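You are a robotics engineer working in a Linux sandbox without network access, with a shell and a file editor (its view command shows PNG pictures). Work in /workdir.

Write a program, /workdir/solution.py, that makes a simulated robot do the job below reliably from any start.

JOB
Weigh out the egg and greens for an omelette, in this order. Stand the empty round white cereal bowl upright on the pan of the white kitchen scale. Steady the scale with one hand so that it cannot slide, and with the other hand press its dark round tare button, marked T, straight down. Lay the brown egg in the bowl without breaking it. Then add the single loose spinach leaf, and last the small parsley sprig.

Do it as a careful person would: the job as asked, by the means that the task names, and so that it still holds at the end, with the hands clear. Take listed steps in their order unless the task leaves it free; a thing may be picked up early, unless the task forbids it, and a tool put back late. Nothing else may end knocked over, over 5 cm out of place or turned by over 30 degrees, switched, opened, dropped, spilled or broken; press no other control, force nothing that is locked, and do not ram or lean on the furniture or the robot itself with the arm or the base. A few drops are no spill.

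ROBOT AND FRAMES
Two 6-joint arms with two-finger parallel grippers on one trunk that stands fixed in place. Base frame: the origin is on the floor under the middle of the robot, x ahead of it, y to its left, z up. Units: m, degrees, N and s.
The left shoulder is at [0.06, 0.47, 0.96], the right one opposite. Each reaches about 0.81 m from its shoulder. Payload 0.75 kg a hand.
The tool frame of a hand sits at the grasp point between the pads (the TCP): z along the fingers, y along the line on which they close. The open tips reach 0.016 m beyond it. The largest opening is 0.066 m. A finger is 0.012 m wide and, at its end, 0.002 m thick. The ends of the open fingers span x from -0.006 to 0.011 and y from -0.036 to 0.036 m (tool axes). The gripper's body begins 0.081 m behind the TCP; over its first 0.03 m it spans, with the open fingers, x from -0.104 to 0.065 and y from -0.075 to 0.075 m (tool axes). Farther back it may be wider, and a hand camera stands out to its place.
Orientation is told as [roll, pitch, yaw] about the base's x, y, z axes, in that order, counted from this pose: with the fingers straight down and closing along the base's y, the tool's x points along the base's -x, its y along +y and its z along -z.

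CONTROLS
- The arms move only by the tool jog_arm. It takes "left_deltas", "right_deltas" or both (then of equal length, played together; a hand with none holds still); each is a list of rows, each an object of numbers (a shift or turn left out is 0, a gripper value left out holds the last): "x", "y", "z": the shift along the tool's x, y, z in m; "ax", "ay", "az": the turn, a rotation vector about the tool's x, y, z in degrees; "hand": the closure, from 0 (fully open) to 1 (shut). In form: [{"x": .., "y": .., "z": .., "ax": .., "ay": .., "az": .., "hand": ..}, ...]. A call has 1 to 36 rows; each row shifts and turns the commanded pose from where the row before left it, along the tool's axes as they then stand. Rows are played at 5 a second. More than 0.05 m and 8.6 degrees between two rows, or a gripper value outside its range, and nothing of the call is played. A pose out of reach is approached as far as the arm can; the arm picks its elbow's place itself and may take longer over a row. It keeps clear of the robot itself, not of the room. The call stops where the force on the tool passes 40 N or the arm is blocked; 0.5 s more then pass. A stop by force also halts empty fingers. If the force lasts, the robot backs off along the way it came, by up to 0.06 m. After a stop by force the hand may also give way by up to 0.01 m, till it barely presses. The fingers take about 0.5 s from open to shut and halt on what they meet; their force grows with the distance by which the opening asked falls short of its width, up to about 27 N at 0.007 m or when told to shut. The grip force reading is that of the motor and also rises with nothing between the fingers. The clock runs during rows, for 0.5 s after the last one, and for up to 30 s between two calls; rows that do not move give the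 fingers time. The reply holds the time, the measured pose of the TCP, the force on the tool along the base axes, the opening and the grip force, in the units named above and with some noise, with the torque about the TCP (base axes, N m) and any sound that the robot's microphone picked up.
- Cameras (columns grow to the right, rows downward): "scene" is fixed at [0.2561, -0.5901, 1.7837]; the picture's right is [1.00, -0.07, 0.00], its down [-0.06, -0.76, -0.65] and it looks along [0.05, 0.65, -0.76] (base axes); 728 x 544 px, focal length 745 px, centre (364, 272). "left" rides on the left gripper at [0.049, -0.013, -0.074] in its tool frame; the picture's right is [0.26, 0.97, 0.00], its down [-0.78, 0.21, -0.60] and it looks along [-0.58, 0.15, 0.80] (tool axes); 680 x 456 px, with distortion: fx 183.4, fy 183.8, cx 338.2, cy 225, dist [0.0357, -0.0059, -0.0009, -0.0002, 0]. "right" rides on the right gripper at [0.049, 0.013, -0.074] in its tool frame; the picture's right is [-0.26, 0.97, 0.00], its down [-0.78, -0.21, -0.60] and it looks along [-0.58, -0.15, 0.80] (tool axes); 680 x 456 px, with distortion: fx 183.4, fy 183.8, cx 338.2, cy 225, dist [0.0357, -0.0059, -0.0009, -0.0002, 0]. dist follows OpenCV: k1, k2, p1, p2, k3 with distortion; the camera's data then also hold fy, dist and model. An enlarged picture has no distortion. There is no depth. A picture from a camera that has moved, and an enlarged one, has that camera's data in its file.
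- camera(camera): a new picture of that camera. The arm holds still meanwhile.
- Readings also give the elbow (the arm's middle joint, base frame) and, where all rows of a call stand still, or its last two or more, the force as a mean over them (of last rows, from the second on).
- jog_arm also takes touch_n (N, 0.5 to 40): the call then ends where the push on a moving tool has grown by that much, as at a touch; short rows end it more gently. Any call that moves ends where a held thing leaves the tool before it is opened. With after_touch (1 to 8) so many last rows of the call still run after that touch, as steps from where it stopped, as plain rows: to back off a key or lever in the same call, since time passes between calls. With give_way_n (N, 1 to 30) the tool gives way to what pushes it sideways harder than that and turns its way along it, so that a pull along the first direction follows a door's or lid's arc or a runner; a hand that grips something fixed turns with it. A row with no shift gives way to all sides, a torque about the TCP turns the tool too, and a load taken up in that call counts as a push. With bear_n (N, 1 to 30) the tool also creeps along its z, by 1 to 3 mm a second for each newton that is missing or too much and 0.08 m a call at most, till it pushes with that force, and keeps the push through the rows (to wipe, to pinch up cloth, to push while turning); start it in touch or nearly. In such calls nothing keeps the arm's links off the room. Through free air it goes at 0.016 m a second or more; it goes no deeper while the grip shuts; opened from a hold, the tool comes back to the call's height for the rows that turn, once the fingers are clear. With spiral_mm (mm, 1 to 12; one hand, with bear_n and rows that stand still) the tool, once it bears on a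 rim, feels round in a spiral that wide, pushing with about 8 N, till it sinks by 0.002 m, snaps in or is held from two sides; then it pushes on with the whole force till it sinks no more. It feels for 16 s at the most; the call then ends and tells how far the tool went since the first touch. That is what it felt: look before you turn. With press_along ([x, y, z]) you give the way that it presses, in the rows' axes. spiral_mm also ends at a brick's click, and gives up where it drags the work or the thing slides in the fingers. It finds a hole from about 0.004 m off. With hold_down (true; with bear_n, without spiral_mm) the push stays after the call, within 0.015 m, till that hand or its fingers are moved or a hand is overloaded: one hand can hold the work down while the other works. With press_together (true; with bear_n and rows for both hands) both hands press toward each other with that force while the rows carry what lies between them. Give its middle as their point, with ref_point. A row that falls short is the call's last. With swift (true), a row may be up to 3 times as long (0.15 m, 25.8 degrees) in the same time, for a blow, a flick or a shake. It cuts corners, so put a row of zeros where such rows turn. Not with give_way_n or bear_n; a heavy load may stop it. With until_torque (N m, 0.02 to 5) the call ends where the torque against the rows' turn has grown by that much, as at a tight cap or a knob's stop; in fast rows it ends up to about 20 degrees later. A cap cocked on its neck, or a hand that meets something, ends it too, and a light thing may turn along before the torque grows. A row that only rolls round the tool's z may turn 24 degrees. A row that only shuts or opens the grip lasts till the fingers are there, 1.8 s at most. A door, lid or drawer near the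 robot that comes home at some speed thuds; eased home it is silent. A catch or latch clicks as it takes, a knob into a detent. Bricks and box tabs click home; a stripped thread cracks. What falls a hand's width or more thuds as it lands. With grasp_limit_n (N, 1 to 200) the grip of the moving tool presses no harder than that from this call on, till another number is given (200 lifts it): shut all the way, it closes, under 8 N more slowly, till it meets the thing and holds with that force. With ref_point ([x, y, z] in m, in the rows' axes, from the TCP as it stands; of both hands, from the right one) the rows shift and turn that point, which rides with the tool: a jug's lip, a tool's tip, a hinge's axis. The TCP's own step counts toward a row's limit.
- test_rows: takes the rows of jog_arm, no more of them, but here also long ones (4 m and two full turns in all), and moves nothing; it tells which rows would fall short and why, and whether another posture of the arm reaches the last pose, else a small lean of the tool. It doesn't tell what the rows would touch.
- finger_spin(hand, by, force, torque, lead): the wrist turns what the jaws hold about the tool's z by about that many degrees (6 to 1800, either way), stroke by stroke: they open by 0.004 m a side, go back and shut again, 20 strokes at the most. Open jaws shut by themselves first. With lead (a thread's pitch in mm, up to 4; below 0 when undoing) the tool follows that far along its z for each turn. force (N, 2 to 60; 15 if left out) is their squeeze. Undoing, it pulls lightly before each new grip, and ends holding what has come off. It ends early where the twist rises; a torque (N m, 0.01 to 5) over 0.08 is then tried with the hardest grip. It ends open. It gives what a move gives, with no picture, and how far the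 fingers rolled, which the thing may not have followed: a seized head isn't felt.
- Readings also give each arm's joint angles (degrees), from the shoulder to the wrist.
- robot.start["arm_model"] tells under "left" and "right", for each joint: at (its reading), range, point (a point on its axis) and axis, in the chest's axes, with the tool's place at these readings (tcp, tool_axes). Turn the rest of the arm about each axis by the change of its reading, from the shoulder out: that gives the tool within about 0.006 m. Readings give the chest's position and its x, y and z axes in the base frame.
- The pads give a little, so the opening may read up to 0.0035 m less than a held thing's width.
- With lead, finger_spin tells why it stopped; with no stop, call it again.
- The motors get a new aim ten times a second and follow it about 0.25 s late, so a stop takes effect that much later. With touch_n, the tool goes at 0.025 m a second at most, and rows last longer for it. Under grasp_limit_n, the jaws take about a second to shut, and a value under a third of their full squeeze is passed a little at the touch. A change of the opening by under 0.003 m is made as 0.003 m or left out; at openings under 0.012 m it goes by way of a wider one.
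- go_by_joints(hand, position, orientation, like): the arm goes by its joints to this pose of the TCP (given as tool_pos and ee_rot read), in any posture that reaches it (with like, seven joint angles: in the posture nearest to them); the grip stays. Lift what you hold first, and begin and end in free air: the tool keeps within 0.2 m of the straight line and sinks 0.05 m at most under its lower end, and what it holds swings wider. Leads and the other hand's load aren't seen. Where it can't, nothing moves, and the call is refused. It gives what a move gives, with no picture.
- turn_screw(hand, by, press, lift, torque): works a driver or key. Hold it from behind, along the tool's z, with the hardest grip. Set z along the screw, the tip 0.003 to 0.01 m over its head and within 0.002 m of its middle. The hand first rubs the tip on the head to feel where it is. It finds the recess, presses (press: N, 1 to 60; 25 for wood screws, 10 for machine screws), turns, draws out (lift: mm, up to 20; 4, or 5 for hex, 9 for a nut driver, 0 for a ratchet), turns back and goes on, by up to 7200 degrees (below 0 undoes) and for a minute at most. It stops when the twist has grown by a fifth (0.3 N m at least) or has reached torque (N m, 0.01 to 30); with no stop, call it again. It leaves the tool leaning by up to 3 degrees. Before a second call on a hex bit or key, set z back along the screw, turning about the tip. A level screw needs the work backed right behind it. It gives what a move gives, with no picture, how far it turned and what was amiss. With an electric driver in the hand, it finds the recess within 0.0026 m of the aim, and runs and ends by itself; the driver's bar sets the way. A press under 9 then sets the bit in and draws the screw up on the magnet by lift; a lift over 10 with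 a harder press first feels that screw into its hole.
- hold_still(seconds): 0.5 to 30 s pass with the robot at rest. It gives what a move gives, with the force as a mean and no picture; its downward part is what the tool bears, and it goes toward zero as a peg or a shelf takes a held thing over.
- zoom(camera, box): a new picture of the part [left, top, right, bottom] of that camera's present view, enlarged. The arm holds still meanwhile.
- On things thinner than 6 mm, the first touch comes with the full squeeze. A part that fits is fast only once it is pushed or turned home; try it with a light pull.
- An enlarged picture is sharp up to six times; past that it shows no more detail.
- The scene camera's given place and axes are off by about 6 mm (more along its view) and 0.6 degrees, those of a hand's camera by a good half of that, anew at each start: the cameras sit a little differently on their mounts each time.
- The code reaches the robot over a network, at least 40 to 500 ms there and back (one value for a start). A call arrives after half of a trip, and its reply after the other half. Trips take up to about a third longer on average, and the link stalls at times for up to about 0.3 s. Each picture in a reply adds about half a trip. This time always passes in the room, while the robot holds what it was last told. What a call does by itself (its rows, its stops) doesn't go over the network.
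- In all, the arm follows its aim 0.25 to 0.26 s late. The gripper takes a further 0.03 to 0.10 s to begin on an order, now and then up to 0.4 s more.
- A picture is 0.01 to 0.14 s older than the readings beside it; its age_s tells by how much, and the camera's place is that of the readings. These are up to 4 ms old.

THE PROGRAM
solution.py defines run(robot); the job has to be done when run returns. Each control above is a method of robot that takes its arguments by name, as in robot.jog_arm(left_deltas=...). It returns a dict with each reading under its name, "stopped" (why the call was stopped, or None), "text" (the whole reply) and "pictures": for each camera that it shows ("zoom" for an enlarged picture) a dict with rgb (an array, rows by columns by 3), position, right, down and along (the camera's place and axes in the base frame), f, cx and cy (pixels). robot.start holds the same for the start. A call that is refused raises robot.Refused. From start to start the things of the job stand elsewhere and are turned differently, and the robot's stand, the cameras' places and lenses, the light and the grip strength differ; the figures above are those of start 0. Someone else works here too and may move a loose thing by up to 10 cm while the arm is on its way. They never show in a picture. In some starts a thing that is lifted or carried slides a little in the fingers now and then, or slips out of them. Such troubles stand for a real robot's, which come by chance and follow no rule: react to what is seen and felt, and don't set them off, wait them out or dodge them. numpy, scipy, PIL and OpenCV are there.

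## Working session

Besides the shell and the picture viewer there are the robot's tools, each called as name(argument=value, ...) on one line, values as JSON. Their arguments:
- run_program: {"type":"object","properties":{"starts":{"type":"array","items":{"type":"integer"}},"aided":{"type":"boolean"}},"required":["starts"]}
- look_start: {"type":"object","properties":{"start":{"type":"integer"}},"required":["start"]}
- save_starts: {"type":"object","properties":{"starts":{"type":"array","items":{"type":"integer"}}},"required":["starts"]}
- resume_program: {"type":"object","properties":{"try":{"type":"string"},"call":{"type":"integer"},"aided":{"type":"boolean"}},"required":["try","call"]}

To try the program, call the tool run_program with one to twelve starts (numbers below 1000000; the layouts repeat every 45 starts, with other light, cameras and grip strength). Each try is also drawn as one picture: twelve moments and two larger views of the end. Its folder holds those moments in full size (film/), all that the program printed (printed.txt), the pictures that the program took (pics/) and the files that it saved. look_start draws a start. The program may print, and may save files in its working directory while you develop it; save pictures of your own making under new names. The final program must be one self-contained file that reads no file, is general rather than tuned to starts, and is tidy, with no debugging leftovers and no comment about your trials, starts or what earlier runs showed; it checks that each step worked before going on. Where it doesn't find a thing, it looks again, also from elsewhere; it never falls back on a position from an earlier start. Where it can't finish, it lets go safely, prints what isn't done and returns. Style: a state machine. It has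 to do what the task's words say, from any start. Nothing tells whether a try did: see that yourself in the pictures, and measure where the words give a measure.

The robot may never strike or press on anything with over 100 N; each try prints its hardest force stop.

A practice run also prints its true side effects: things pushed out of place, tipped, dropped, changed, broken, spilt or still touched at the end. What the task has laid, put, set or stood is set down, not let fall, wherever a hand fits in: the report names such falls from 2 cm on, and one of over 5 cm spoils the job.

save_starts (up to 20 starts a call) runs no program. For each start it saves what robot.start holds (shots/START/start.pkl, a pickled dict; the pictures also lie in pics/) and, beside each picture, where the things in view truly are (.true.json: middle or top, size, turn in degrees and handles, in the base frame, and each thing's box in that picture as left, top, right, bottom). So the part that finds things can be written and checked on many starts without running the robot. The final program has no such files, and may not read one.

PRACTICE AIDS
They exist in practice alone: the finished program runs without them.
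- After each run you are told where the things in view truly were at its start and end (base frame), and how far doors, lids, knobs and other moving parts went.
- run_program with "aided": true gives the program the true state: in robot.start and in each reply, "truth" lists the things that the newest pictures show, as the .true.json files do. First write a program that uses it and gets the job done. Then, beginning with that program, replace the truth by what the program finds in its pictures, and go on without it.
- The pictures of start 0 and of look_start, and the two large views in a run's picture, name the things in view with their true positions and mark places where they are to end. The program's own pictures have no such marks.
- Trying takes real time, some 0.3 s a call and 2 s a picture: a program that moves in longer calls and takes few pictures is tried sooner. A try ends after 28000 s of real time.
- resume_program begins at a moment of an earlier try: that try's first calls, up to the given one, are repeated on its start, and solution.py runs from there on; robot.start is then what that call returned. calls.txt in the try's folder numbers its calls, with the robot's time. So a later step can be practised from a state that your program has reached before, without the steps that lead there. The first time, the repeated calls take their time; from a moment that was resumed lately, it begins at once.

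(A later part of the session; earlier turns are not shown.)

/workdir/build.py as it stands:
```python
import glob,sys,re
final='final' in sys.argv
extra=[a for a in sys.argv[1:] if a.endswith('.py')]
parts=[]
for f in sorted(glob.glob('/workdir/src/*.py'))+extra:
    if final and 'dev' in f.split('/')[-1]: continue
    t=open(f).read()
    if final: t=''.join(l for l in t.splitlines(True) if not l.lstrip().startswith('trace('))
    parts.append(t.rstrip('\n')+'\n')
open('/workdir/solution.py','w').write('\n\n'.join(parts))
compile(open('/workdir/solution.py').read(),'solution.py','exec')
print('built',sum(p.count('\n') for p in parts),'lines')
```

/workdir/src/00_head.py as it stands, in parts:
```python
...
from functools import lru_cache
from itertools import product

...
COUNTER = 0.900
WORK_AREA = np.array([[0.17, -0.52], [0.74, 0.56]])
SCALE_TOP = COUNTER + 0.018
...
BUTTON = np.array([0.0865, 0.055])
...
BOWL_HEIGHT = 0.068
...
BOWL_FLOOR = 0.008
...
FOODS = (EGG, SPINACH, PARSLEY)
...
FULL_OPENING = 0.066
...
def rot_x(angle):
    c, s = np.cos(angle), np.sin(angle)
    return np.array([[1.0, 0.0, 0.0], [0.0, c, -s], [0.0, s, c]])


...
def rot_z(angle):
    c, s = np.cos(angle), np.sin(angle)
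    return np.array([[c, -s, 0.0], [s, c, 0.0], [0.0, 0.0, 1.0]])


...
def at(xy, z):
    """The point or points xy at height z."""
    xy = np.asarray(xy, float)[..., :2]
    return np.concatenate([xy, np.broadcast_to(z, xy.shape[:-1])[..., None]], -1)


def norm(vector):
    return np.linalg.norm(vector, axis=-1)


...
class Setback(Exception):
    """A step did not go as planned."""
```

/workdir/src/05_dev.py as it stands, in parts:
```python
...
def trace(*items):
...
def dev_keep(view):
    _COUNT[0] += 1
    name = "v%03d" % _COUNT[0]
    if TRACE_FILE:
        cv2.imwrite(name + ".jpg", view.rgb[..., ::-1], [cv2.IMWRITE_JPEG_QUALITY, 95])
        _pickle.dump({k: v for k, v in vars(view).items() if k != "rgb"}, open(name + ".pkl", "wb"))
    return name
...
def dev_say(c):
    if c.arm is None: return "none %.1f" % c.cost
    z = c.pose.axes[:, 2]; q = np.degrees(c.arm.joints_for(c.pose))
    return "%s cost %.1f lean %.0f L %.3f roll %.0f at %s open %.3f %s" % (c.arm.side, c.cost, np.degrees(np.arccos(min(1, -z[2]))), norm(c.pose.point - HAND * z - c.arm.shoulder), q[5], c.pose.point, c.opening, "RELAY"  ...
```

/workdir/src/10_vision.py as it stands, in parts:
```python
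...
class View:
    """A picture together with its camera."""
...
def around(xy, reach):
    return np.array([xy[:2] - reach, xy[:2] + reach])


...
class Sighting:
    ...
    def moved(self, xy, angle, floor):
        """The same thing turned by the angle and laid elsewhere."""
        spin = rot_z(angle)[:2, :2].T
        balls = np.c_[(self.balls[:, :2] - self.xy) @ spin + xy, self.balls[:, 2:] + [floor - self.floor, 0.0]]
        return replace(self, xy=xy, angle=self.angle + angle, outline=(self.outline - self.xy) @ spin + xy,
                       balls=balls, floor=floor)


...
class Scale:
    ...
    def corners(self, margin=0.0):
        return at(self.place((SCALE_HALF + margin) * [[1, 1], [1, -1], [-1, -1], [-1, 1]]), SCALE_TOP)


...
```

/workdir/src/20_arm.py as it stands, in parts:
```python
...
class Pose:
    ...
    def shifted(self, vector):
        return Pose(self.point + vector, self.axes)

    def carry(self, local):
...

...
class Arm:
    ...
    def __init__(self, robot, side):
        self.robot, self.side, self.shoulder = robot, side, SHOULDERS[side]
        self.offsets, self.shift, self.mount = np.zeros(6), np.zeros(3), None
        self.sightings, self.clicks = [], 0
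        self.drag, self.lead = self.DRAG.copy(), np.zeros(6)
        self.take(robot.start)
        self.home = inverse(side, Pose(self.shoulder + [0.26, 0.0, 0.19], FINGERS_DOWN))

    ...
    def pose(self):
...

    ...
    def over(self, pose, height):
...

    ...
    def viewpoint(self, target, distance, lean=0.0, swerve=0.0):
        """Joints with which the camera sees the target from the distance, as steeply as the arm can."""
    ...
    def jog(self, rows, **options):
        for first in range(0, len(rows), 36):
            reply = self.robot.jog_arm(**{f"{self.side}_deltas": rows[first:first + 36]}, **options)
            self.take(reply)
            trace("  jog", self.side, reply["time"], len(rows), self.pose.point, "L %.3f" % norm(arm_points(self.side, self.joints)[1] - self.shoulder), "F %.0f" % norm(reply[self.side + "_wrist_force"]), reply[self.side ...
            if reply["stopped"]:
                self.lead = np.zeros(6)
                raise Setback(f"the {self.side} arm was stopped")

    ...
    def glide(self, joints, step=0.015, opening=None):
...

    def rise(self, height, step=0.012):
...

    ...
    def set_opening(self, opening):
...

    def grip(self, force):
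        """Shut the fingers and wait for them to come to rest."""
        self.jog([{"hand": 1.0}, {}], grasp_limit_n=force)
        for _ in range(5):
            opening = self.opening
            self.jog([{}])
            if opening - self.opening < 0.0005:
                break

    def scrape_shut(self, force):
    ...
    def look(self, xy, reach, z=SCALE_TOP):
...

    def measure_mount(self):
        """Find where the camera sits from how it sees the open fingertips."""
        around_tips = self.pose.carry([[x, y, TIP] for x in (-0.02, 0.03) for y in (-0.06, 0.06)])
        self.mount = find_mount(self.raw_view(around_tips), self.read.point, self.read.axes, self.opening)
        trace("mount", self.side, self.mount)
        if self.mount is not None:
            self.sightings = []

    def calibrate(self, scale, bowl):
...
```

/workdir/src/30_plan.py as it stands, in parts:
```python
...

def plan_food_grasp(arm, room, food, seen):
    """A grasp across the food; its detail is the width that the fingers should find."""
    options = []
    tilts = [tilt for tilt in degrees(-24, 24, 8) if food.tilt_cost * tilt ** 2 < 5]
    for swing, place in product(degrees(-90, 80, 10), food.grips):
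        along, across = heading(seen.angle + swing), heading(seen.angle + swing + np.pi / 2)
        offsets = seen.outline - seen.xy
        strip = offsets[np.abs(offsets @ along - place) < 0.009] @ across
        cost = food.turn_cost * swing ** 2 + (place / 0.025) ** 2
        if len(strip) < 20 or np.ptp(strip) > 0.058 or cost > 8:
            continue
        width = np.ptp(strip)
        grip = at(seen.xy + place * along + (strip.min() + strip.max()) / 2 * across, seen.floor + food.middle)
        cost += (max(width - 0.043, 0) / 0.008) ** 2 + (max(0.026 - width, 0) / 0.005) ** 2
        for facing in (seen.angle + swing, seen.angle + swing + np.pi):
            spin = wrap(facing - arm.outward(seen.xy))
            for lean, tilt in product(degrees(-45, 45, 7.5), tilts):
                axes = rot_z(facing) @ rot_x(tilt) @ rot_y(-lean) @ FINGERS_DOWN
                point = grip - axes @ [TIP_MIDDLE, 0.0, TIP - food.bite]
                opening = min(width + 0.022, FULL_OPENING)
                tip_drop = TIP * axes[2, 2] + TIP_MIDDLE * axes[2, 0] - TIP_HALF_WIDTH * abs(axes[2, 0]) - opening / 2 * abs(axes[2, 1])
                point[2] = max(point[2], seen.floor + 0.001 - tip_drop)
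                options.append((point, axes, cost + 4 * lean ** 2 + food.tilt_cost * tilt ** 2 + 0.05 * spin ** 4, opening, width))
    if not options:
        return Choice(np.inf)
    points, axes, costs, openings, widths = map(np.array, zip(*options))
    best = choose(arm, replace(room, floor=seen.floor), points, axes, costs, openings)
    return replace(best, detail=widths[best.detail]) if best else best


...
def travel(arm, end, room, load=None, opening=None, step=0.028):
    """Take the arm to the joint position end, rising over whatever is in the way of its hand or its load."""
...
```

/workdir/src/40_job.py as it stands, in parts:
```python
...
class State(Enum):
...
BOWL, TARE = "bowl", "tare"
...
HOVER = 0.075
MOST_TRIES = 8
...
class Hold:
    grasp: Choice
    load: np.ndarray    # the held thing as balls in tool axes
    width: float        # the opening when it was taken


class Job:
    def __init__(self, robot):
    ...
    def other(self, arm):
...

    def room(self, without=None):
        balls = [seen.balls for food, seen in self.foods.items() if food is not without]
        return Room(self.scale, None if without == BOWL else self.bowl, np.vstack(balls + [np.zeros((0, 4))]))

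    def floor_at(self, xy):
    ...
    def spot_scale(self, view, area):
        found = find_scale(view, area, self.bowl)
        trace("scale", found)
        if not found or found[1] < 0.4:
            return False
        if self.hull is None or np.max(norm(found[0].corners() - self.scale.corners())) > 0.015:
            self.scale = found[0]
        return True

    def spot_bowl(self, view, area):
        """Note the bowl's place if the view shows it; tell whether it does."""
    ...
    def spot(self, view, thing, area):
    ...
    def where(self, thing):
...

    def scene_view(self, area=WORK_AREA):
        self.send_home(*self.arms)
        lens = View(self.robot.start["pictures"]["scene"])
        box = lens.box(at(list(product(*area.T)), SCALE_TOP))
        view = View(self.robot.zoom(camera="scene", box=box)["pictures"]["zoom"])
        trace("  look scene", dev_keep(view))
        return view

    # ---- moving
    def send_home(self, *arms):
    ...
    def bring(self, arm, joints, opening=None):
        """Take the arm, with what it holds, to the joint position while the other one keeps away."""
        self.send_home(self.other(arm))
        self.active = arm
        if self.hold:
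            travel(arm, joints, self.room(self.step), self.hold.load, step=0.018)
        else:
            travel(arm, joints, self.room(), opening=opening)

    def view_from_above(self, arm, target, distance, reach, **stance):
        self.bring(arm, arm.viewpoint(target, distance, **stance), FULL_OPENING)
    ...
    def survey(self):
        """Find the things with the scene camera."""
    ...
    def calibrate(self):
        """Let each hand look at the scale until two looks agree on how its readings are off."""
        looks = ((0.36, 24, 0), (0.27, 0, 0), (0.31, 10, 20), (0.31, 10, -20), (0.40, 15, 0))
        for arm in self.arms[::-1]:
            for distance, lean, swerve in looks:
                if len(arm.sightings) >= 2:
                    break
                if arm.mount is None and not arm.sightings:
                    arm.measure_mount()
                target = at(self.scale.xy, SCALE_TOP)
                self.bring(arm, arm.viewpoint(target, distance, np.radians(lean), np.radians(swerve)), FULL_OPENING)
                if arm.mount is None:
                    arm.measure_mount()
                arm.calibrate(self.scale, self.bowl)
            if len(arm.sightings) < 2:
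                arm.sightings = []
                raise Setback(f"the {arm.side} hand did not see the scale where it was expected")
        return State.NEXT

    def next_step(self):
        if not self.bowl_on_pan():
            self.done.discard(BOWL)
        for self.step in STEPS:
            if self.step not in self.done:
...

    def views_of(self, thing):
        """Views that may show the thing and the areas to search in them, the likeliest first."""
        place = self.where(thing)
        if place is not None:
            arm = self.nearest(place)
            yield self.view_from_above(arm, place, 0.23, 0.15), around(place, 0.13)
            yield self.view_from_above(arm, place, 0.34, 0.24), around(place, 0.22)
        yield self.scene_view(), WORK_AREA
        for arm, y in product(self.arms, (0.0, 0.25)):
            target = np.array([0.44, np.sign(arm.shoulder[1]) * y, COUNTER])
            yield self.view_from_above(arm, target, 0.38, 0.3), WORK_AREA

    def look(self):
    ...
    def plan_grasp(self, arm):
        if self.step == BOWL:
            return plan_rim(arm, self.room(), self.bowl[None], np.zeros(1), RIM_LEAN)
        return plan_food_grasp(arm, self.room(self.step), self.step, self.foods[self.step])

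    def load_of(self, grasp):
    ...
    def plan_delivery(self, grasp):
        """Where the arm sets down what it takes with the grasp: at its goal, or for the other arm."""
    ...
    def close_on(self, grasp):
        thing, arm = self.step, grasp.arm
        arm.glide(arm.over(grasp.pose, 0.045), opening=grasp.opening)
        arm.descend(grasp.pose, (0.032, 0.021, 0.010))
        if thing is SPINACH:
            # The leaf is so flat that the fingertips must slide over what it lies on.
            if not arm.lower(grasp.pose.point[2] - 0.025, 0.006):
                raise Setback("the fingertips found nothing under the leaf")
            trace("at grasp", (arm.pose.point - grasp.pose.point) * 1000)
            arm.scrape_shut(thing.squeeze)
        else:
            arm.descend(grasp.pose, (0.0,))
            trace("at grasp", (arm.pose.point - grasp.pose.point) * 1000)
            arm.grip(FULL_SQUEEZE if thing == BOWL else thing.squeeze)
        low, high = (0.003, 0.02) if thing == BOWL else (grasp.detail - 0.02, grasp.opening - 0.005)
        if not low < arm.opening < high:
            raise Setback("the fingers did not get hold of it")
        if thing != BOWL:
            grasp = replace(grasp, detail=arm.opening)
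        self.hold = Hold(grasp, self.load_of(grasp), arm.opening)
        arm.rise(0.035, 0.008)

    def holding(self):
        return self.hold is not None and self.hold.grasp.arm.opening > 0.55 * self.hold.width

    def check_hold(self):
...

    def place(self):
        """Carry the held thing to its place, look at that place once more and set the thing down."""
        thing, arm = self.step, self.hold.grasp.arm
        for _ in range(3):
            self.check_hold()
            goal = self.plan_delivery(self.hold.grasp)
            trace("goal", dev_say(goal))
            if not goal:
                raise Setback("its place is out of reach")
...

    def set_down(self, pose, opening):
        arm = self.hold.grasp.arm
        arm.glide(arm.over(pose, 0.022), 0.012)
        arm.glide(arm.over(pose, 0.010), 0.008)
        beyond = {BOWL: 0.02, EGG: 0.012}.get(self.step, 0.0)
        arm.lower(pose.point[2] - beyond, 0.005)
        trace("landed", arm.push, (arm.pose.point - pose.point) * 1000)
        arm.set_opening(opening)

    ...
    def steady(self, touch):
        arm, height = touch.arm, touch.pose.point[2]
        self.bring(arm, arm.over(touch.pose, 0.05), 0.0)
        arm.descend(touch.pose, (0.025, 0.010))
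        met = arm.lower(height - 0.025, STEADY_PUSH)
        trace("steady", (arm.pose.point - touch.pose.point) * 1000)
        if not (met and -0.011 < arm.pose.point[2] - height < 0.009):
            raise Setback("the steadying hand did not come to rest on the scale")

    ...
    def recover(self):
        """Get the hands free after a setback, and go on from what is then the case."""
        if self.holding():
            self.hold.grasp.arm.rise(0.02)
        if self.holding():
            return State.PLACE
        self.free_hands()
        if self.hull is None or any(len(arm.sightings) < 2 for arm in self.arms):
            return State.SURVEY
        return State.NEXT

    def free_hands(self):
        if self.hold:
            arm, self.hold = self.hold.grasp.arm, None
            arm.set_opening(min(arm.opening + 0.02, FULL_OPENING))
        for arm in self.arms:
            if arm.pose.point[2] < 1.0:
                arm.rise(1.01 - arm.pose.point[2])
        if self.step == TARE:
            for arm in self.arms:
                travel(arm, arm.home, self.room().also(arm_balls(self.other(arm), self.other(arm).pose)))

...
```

```bash
cd /workdir && python3 - <<'EOF'
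import re
p='src/20_arm.py'; s=open(p).read()
s=s.replace('''        """Shut the fingers and wait for them to come to rest."""
        self.jog([{"hand": 1.0}, {}], grasp_limit_n=force)
        for _ in range(5):
''','''        self.jog([{"hand": 1.0}, {}], grasp_limit_n=force)
        self.settle()

    def settle(self):
        """Wait for the fingers to come to rest."""
        for _ in range(5):
''')
s=s.replace('''raise Setback(f"the {self.side} arm was stopped")''','''raise Setback(f"the {self.side} arm was " + reply["stopped"].split(";")[0])''')
open(p,'w').write(s)

p='src/40_job.py'; s=open(p).read()
s=s.replace('''    load: np.ndarray    # the held thing as balls in tool axes
    width: float        # the opening when it was taken
''','''    load: np.ndarray    # the held thing as balls in tool axes

    def middle(self, pose):
        return pose.carry(np.average(self.load[:, :3], 0, self.load[:, 3] ** 2))
''')
s=s.replace("corners())) > 0.015:","corners())) > 0.012:")
s=s.replace('''    def scene_view(self, area=WORK_AREA):
        self.send_home(*self.arms)
        lens = View(self.robot.start["pictures"]["scene"])
        box = lens.box(at(list(product(*area.T)), SCALE_TOP))
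        view = View(self.robot.zoom(camera="scene", box=box)["pictures"]["zoom"])
        trace("  look scene", dev_keep(view))
        return view
''','''    def glance(self, area):
        """The scene camera's view of the area, wherever the arms are."""
        lens = View(self.robot.start["pictures"]["scene"])
        box = lens.box(at(list(product(*area.T)), SCALE_TOP))
        view = View(self.robot.zoom(camera="scene", box=box)["pictures"]["zoom"])
        trace("  look scene", dev_keep(view))
        return view

    def scene_view(self, area=WORK_AREA):
        self.send_home(*self.arms)
        return self.glance(area)

    def scale_moved(self, arm):
        """Whether the scene camera, or else the hand's, shows that the scale has been moved; if so, note where to."""
        scale, area = self.scale, around(self.scale.place(BUTTON), 0.13)
        if not self.spot_scale(self.glance(around(scale.xy, 0.24)), area):
            self.spot_scale(arm.look(scale.xy, 0.24), area)
        return self.scale is not scale
''')
s=s.replace('''                target = at(self.scale.xy, SCALE_TOP)
''','''                target = at(self.scale.place(0.35 * BUTTON), SCALE_TOP)
''')
s=s.replace('''                raise Setback(f"the {arm.side} hand did not see the scale where it was expected")
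        return State.NEXT
''','''                raise Setback(f"the {arm.side} hand did not see the scale where it was expected")
        return State.NEXT
''')
s=s.replace('''            if len(arm.sightings) < 2:
                arm.sightings = []
                raise Setback(f"the {arm.side} hand did not see the scale where it was expected")
''','''            if len(arm.sightings) < 2:
                break
        scale = self.scale
        self.spot_scale(self.scene_view(), WORK_AREA)
        if self.scale is not scale or not self.calibrated():
            for arm in self.arms:
                arm.forget()
            raise Setback("the hands did not see the scale where it was expected")
''')
s=s.replace('''    def room(self, without=None):''','''    def calibrated(self):
        return all(len(arm.sightings) >= 2 for arm in self.arms)

    def room(self, without=None):''')
s=s.replace("if self.hull is None or any(len(arm.sightings) < 2 for arm in self.arms):\n            return State.SURVEY\n        return State.NEXT","return State.NEXT if self.calibrated() else State.SURVEY")
s=s.replace("self.hold = Hold(grasp, self.load_of(grasp), arm.opening)","self.hold = Hold(grasp, self.load_of(grasp))")
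s=s.replace("self.hold.grasp.arm.opening > 0.55 * self.hold.width","self.hold.grasp.arm.opening > 0.002")
old=s[s.index('    def place(self):'):s.index('    def set_down(')]
new='''    def bowl_moved(self, arm):
        """Look at the bowl from above it; note its place and tell whether that has changed much."""
        bowl, area = self.bowl, around(self.bowl, 0.11)
        if not (self.spot_bowl(arm.look(bowl, 0.16, bowl[2] + BOWL_HEIGHT), area)
                or self.spot_bowl(self.glance(around(bowl, 0.24)), area)):
            raise Setback("the bowl is not in sight")
        return norm(self.bowl - bowl) > 0.012

    def place(self):
        """Carry the held thing to its place, look at that place once more and set the thing down."""
        thing, arm = self.step, self.hold.grasp.arm
        if thing == BOWL:
            self.scale_moved(arm)
        for _ in range(3):
            self.check_hold()
            goal, bowl = self.plan_delivery(self.hold.grasp), self.bowl
            trace("goal", dev_say(goal))
            if not goal:
                raise Setback("its place is out of reach")
            into_bowl = thing != BOWL and not isinstance(goal.detail, Sighting)
            self.bring(arm, arm.over(goal.pose, 0.085 if into_bowl else 0.035))
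            if not (self.bowl_moved(arm) if into_bowl else self.scale_moved(arm)):
                break
        else:
            raise Setback("its place does not stay put")
        self.check_hold()
        self.set_down(goal.pose.shifted(self.bowl - bowl), goal.opening)
        if thing == BOWL:
            self.bowl = goal.detail
        elif into_bowl:
            self.foods[thing] = self.foods[thing].moved(self.hold.middle(arm.pose)[:2], 0.0, self.bowl[2] + BOWL_FLOOR)
        else:
            self.foods[thing] = goal.detail
        self.hold = None
        self.tries[thing] += 1
        arm.rise(0.09 if into_bowl else HOVER)
        return State.LOOK if self.tries[thing] <= MOST_TRIES else State.LEAVE

'''
s=s.replace(old,new)
s=s.replace('''        self.bring(arm, arm.over(touch.pose, 0.05), 0.0)
''','''        self.bring(arm, arm.over(touch.pose, 0.05), 0.0)
        if self.scale_moved(arm):
            self.done.discard(BOWL)
            raise Setback("the scale has been moved")
''')
s=s.replace('''        if self.holding():
            self.hold.grasp.arm.rise(0.02)
        if self.holding():
            return State.PLACE
''','''        if self.hold:
            self.hold.grasp.arm.settle()
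        if self.holding():
            self.hold.grasp.arm.rise(0.02)
            return State.PLACE
''')
s=s.replace('''            arm, self.hold = self.hold.grasp.arm, None
            arm.set_opening(min(arm.opening + 0.02, FULL_OPENING))
''','''            # What has slipped from the fingers is looked for under them first.
            arm, xy = self.hold.grasp.arm, self.hold.middle(self.hold.grasp.arm.pose)[:2]
            if self.step == BOWL:
                self.bowl = at(xy, self.floor_at(xy))
            else:
                self.foods[self.step] = self.foods[self.step].moved(xy, 0.0, self.floor_at(xy))
            self.hold = None
            arm.set_opening(min(arm.opening + 0.02, FULL_OPENING))
''')
open(p,'w').write(s)

p='src/20_arm.py'; s=open(p).read()
s=s.replace('''        self.offsets, self.shift, self.mount = np.zeros(6), np.zeros(3), None
        self.sightings, self.clicks = [], 0
''','''        self.mount, self.clicks = None, 0
        self.forget()
''')
s=s.replace('''    def measure_mount(self):''','''    def forget(self):
        self.offsets, self.shift, self.sightings = np.zeros(6), np.zeros(3), []

    def measure_mount(self):''')
s=s.replace('''        if self.mount is not None:
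            self.sightings = []
''','''        if self.mount is not None:
            self.forget()
''')
open(p,'w').write(s)
EOF
sed -n '/def calibrate/,/def next_step/p' src/40_job.py
```

```text
    def calibrated(self):
        return all(len(arm.sightings) >= 2 for arm in self.arms)

    def room(self, without=None):
        balls = [seen.balls for food, seen in self.foods.items() if food is not without]
        return Room(self.scale, None if without == BOWL else self.bowl, np.vstack(balls + [np.zeros((0, 4))]))

    def floor_at(self, xy):
        return SCALE_TOP if np.all(np.abs(self.scale.local(xy)) < SCALE_HALF) else COUNTER

    def bowl_on_pan(self):
        return self.bowl is not None and norm(self.scale.local(self.bowl) - PAN) < 0.038

    def in_bowl(self, food):
        return food in self.foods and self.foods[food].floor not in (COUNTER, SCALE_TOP)

    def spot_scale(self, view, area):
        found = find_scale(view, area, self.bowl)
        trace("scale", found)
        if not found or found[1] < 0.4:
            return False
        if self.hull is None or np.max(norm(found[0].corners() - self.scale.corners())) > 0.012:
            self.scale = found[0]
        return True

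    def spot_bowl(self, view, area):
        """Note the bowl's place if the view shows it; tell whether it does."""
        finds = [(find_bowl(view, area, floor), floor) for floor in (COUNTER, SCALE_TOP)]
        finds = [(found[1], at(found[0], floor)) for found, floor in finds if found and self.floor_at(found[0]) == floor]
        strength, foot = max(finds, key=lambda find: find[0], default=(0.0, None))
        trace("bowl", finds)
        if strength > 0.35:
            self.bowl = foot
        return strength > 0.35

    def spot_food(self, view, food, area):
        """Note the food's place if the view shows it; tell whether it does."""
        step = max(0.0007, np.max(area[1] - area[0]) / 900)
        seen = find_food(view, food, area, COUNTER, step)
        if seen:
            point = at(seen.xy, COUNTER + food.middle)
            floor = self.floor_at(view.slide(point, SCALE_TOP + food.middle))
            if self.bowl is not None and norm(view.slide(point, self.bowl[2] + BOWL_HEIGHT)[:2] - self.bowl[:2]) < RIM_RADIUS:
                floor = self.bowl[2] + BOWL_FLOOR + (0.0 if food is EGG else 0.008)
            if floor != COUNTER:
                seen = find_food(view, food, around(view.slide(point, floor + food.middle), 0.07), floor, 0.0007)
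        trace("food", food.name, seen and (seen.xy, round(np.degrees(seen.angle)), round(seen.length, 3), round(seen.width, 3), seen.whole, seen.floor))
        if seen:
            self.foods[food] = seen
        return seen is not None

    def spot(self, view, thing, area):
        return self.spot_bowl(view, area) if thing == BOWL else self.spot_food(view, thing, area)

    def where(self, thing):
        if thing == BOWL:
            return None if self.bowl is None else self.bowl + 0.05 * UP
        return at(self.foods[thing].xy, self.foods[thing].floor) if thing in self.foods else None

    def glance(self, area):
        """The scene camera's view of the area, wherever the arms are."""
        lens = View(self.robot.start["pictures"]["scene"])
        box = lens.box(at(list(product(*area.T)), SCALE_TOP))
        view = View(self.robot.zoom(camera="scene", box=box)["pictures"]["zoom"])
        trace("  look scene", dev_keep(view))
        return view

    def scene_view(self, area=WORK_AREA):
        self.send_home(*self.arms)
        return self.glance(area)

    def scale_moved(self, arm):
        """Whether the scene camera, or else the hand's, shows that the scale has been moved; if so, note where to."""
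        scale, area = self.scale, around(self.scale.place(BUTTON), 0.13)
        if not self.spot_scale(self.glance(around(scale.xy, 0.24)), area):
            self.spot_scale(arm.look(scale.xy, 0.24), area)
        return self.scale is not scale

    # ---- moving

    def send_home(self, *arms):
        for arm in arms:
            if norm(arm.joints - arm.home) > np.radians(8):
                if self.scale is None:
                    arm.glide(arm.home, 0.028)
                else:
                    travel(arm, arm.home, self.room())

    def bring(self, arm, joints, opening=None):
        """Take the arm, with what it holds, to the joint position while the other one keeps away."""
        self.send_home(self.other(arm))
        self.active = arm
        if self.hold:
            travel(arm, joints, self.room(self.step), self.hold.load, step=0.018)
        else:
            travel(arm, joints, self.room(), opening=opening)

    def view_from_above(self, arm, target, distance, reach, **stance):
        self.bring(arm, arm.viewpoint(target, distance, **stance), FULL_OPENING)
        return arm.look(target, reach, target[2])

    def nearest(self, xy):
        return min(self.arms, key=lambda arm: arm.distance(xy) - 0.08 * (arm is self.active))

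    # ---- states

    def survey(self):
        """Find the things with the scene camera."""
        first = not any(self.tries.values())
        view = View(self.robot.start["pictures"]["scene"]) if first else self.scene_view()
        self.bowl = None
        if not self.spot_scale(view, WORK_AREA):
            raise Setback("the scale is not in sight")
        for thing in (BOWL, *FOODS):
            self.spot(view, thing, WORK_AREA)
        # The counter is convex, so it holds everything between the things that lie on it.
        places = [self.where(thing) for thing in (BOWL, *FOODS)]
        self.hull = ConvexHull([point[:2] for point in [*self.scale.corners(), *places] if point is not None])
        return State.CALIBRATE

    def calibrate(self):
        """Let each hand look at the scale until two looks agree on how its readings are off."""
        looks = ((0.36, 24, 0), (0.27, 0, 0), (0.31, 10, 20), (0.31, 10, -20), (0.40, 15, 0))
        for arm in self.arms[::-1]:
            for distance, lean, swerve in looks:
                if len(arm.sightings) >= 2:
                    break
                if arm.mount is None and not arm.sightings:
                    arm.measure_mount()
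                target = at(self.scale.place(0.35 * BUTTON), SCALE_TOP)
                self.bring(arm, arm.viewpoint(target, distance, np.radians(lean), np.radians(swerve)), FULL_OPENING)
                if arm.mount is None:
                    arm.measure_mount()
                arm.calibrate(self.scale, self.bowl)
            if len(arm.sightings) < 2:
                break
        scale = self.scale
        self.spot_scale(self.scene_view(), WORK_AREA)
        if self.scale is not scale or not self.calibrated():
            for arm in self.arms:
                arm.forget()
            raise Setback("the hands did not see the scale where it was expected")
        return State.NEXT

    def next_step(self):
```

```bash
cd /workdir && python3 - <<'EOF'
p='src/40_job.py'; s=open(p).read()
def rep(a,b):
    global s
    assert s.count(a)==1,(s.count(a),a)
    s=s.replace(a,b)
rep('''        if self.hull is None or np.max(norm(found[0].corners() - self.scale.corners())) > 0.012:
''','''        if self.scale is None or norm(found[0].place(BUTTON) - self.scale.place(BUTTON)) > 0.011:
''')
old=s[s.index('    def send_home(self'):s.index('    def view_from_above')]
rep(old,'''    def move(self, arm, joints, opening=None):
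        if self.scale is None:
            arm.glide(joints, 0.028)
        elif self.hold and self.hold.grasp.arm is arm:
            travel(arm, joints, self.room(self.step), self.hold.load, step=0.018)
        else:
            travel(arm, joints, self.room(), opening=opening)

    def send_home(self, *arms):
        for arm in arms:
            if norm(arm.joints - arm.home) > np.radians(8):
                self.move(arm, arm.home)

    def bring(self, arm, joints, opening=None):
        """Take the arm, with what it holds, to the joint position while the other one keeps away."""
        self.send_home(self.other(arm))
        self.active = arm
        self.move(arm, joints, opening)

''')
old=s[s.index('    def survey(self)'):s.index('    def next_step')]
rep(old,'''    def survey(self):
        """Find the scale, and with it whatever else is in view."""
        scale = self.scale
        views = chain([View(self.robot.start["pictures"]["scene"])], self.wide_views()) if scale is None else [self.scene_view()]
        for view in views:
            if self.spot_scale(view, WORK_AREA):
                break
        if self.scale is None:
            self.tries[BOWL] += 2
            raise Setback("the scale is not in sight")
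        if scale is not None and self.scale is not scale:
            for arm in self.arms:
                arm.forget()
            raise Setback("the scale has been moved")
        for thing in (BOWL, *FOODS):
            self.spot(view, thing, WORK_AREA)
        # The counter is convex, so it holds everything between the things that lie on it.
        places = [self.where(thing) for thing in (BOWL, *FOODS)]
        self.hull = ConvexHull([point[:2] for point in [*self.scale.corners(), *places] if point is not None])
        return State.NEXT if self.calibrated() else State.CALIBRATE

    def calibrate(self):
        """Let each hand look at the scale until two looks agree on how its readings are off."""
        looks = ((0.36, 24, 0), (0.27, 0, 0), (0.31, 10, 20), (0.31, 10, -20), (0.40, 15, 0), (0.42, 24, 15))
        for arm in self.arms[::-1]:
            for distance, lean, swerve in looks:
                if len(arm.sightings) >= 2:
                    break
                if arm.mount is None and not arm.sightings:
                    arm.measure_mount()
                target = at(self.scale.place(0.35 * BUTTON), SCALE_TOP)
                self.bring(arm, arm.viewpoint(target, distance, np.radians(lean), np.radians(swerve)), FULL_OPENING)
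                if arm.mount is None:
                    arm.measure_mount()
                arm.calibrate(self.scale, self.bowl)
            if len(arm.sightings) < 2:
                arm.forget()
                raise Setback(f"the {arm.side} hand did not see the scale where it was expected")
        return State.SURVEY

''')
rep('''        yield self.scene_view(), WORK_AREA
        for arm, y in product(self.arms, (0.0, 0.25)):
            target = np.array([0.44, np.sign(arm.shoulder[1]) * y, COUNTER])
            yield self.view_from_above(arm, target, 0.38, 0.3), WORK_AREA
''','''        for view in self.wide_views():
            yield view, WORK_AREA
''')
rep('''    def views_of(self, thing):''','''    def wide_views(self):
        yield self.scene_view()
        for arm, y in product(self.arms, (0.0, 0.25)):
            yield self.view_from_above(arm, np.array([0.44, np.sign(arm.shoulder[1]) * y, COUNTER]), 0.38, 0.3)

    def views_of(self, thing):''')
rep('''        return plan_food_grasp(arm, self.room(self.step), self.step, self.foods[self.step])''',
'''        # A grip that has failed is tried again with the hand tipped a little to either side.
        bias = np.radians(2.5) * (0, 0, 1, -1)[self.tries[self.step] % 4]
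        return plan_food_grasp(arm, self.room(self.step), self.step, self.foods[self.step], bias)''')
rep('''            if not (self.bowl_moved(arm) if into_bowl else self.scale_moved(arm)):
                break
''','''            if not (self.bowl_moved(arm) if into_bowl else self.scale_moved(arm)):
                break
            if into_bowl:
                self.scale_moved(arm)
''')
open(p,'w').write(s)
p='src/30_plan.py'; s=open(p).read()
rep("def plan_food_grasp(arm, room, food, seen):","def plan_food_grasp(arm, room, food, seen, bias=0.0):")
rep("axes = rot_z(facing) @ rot_x(tilt) @","axes = rot_z(facing) @ rot_x(tilt + bias) @")
open(p,'w').write(s)
p='src/00_head.py'; s=open(p).read()
rep("from itertools import product","from itertools import chain, product")
open(p,'w').write(s)
EOF
python3 build.py
```

```text
built 1865 lines
```

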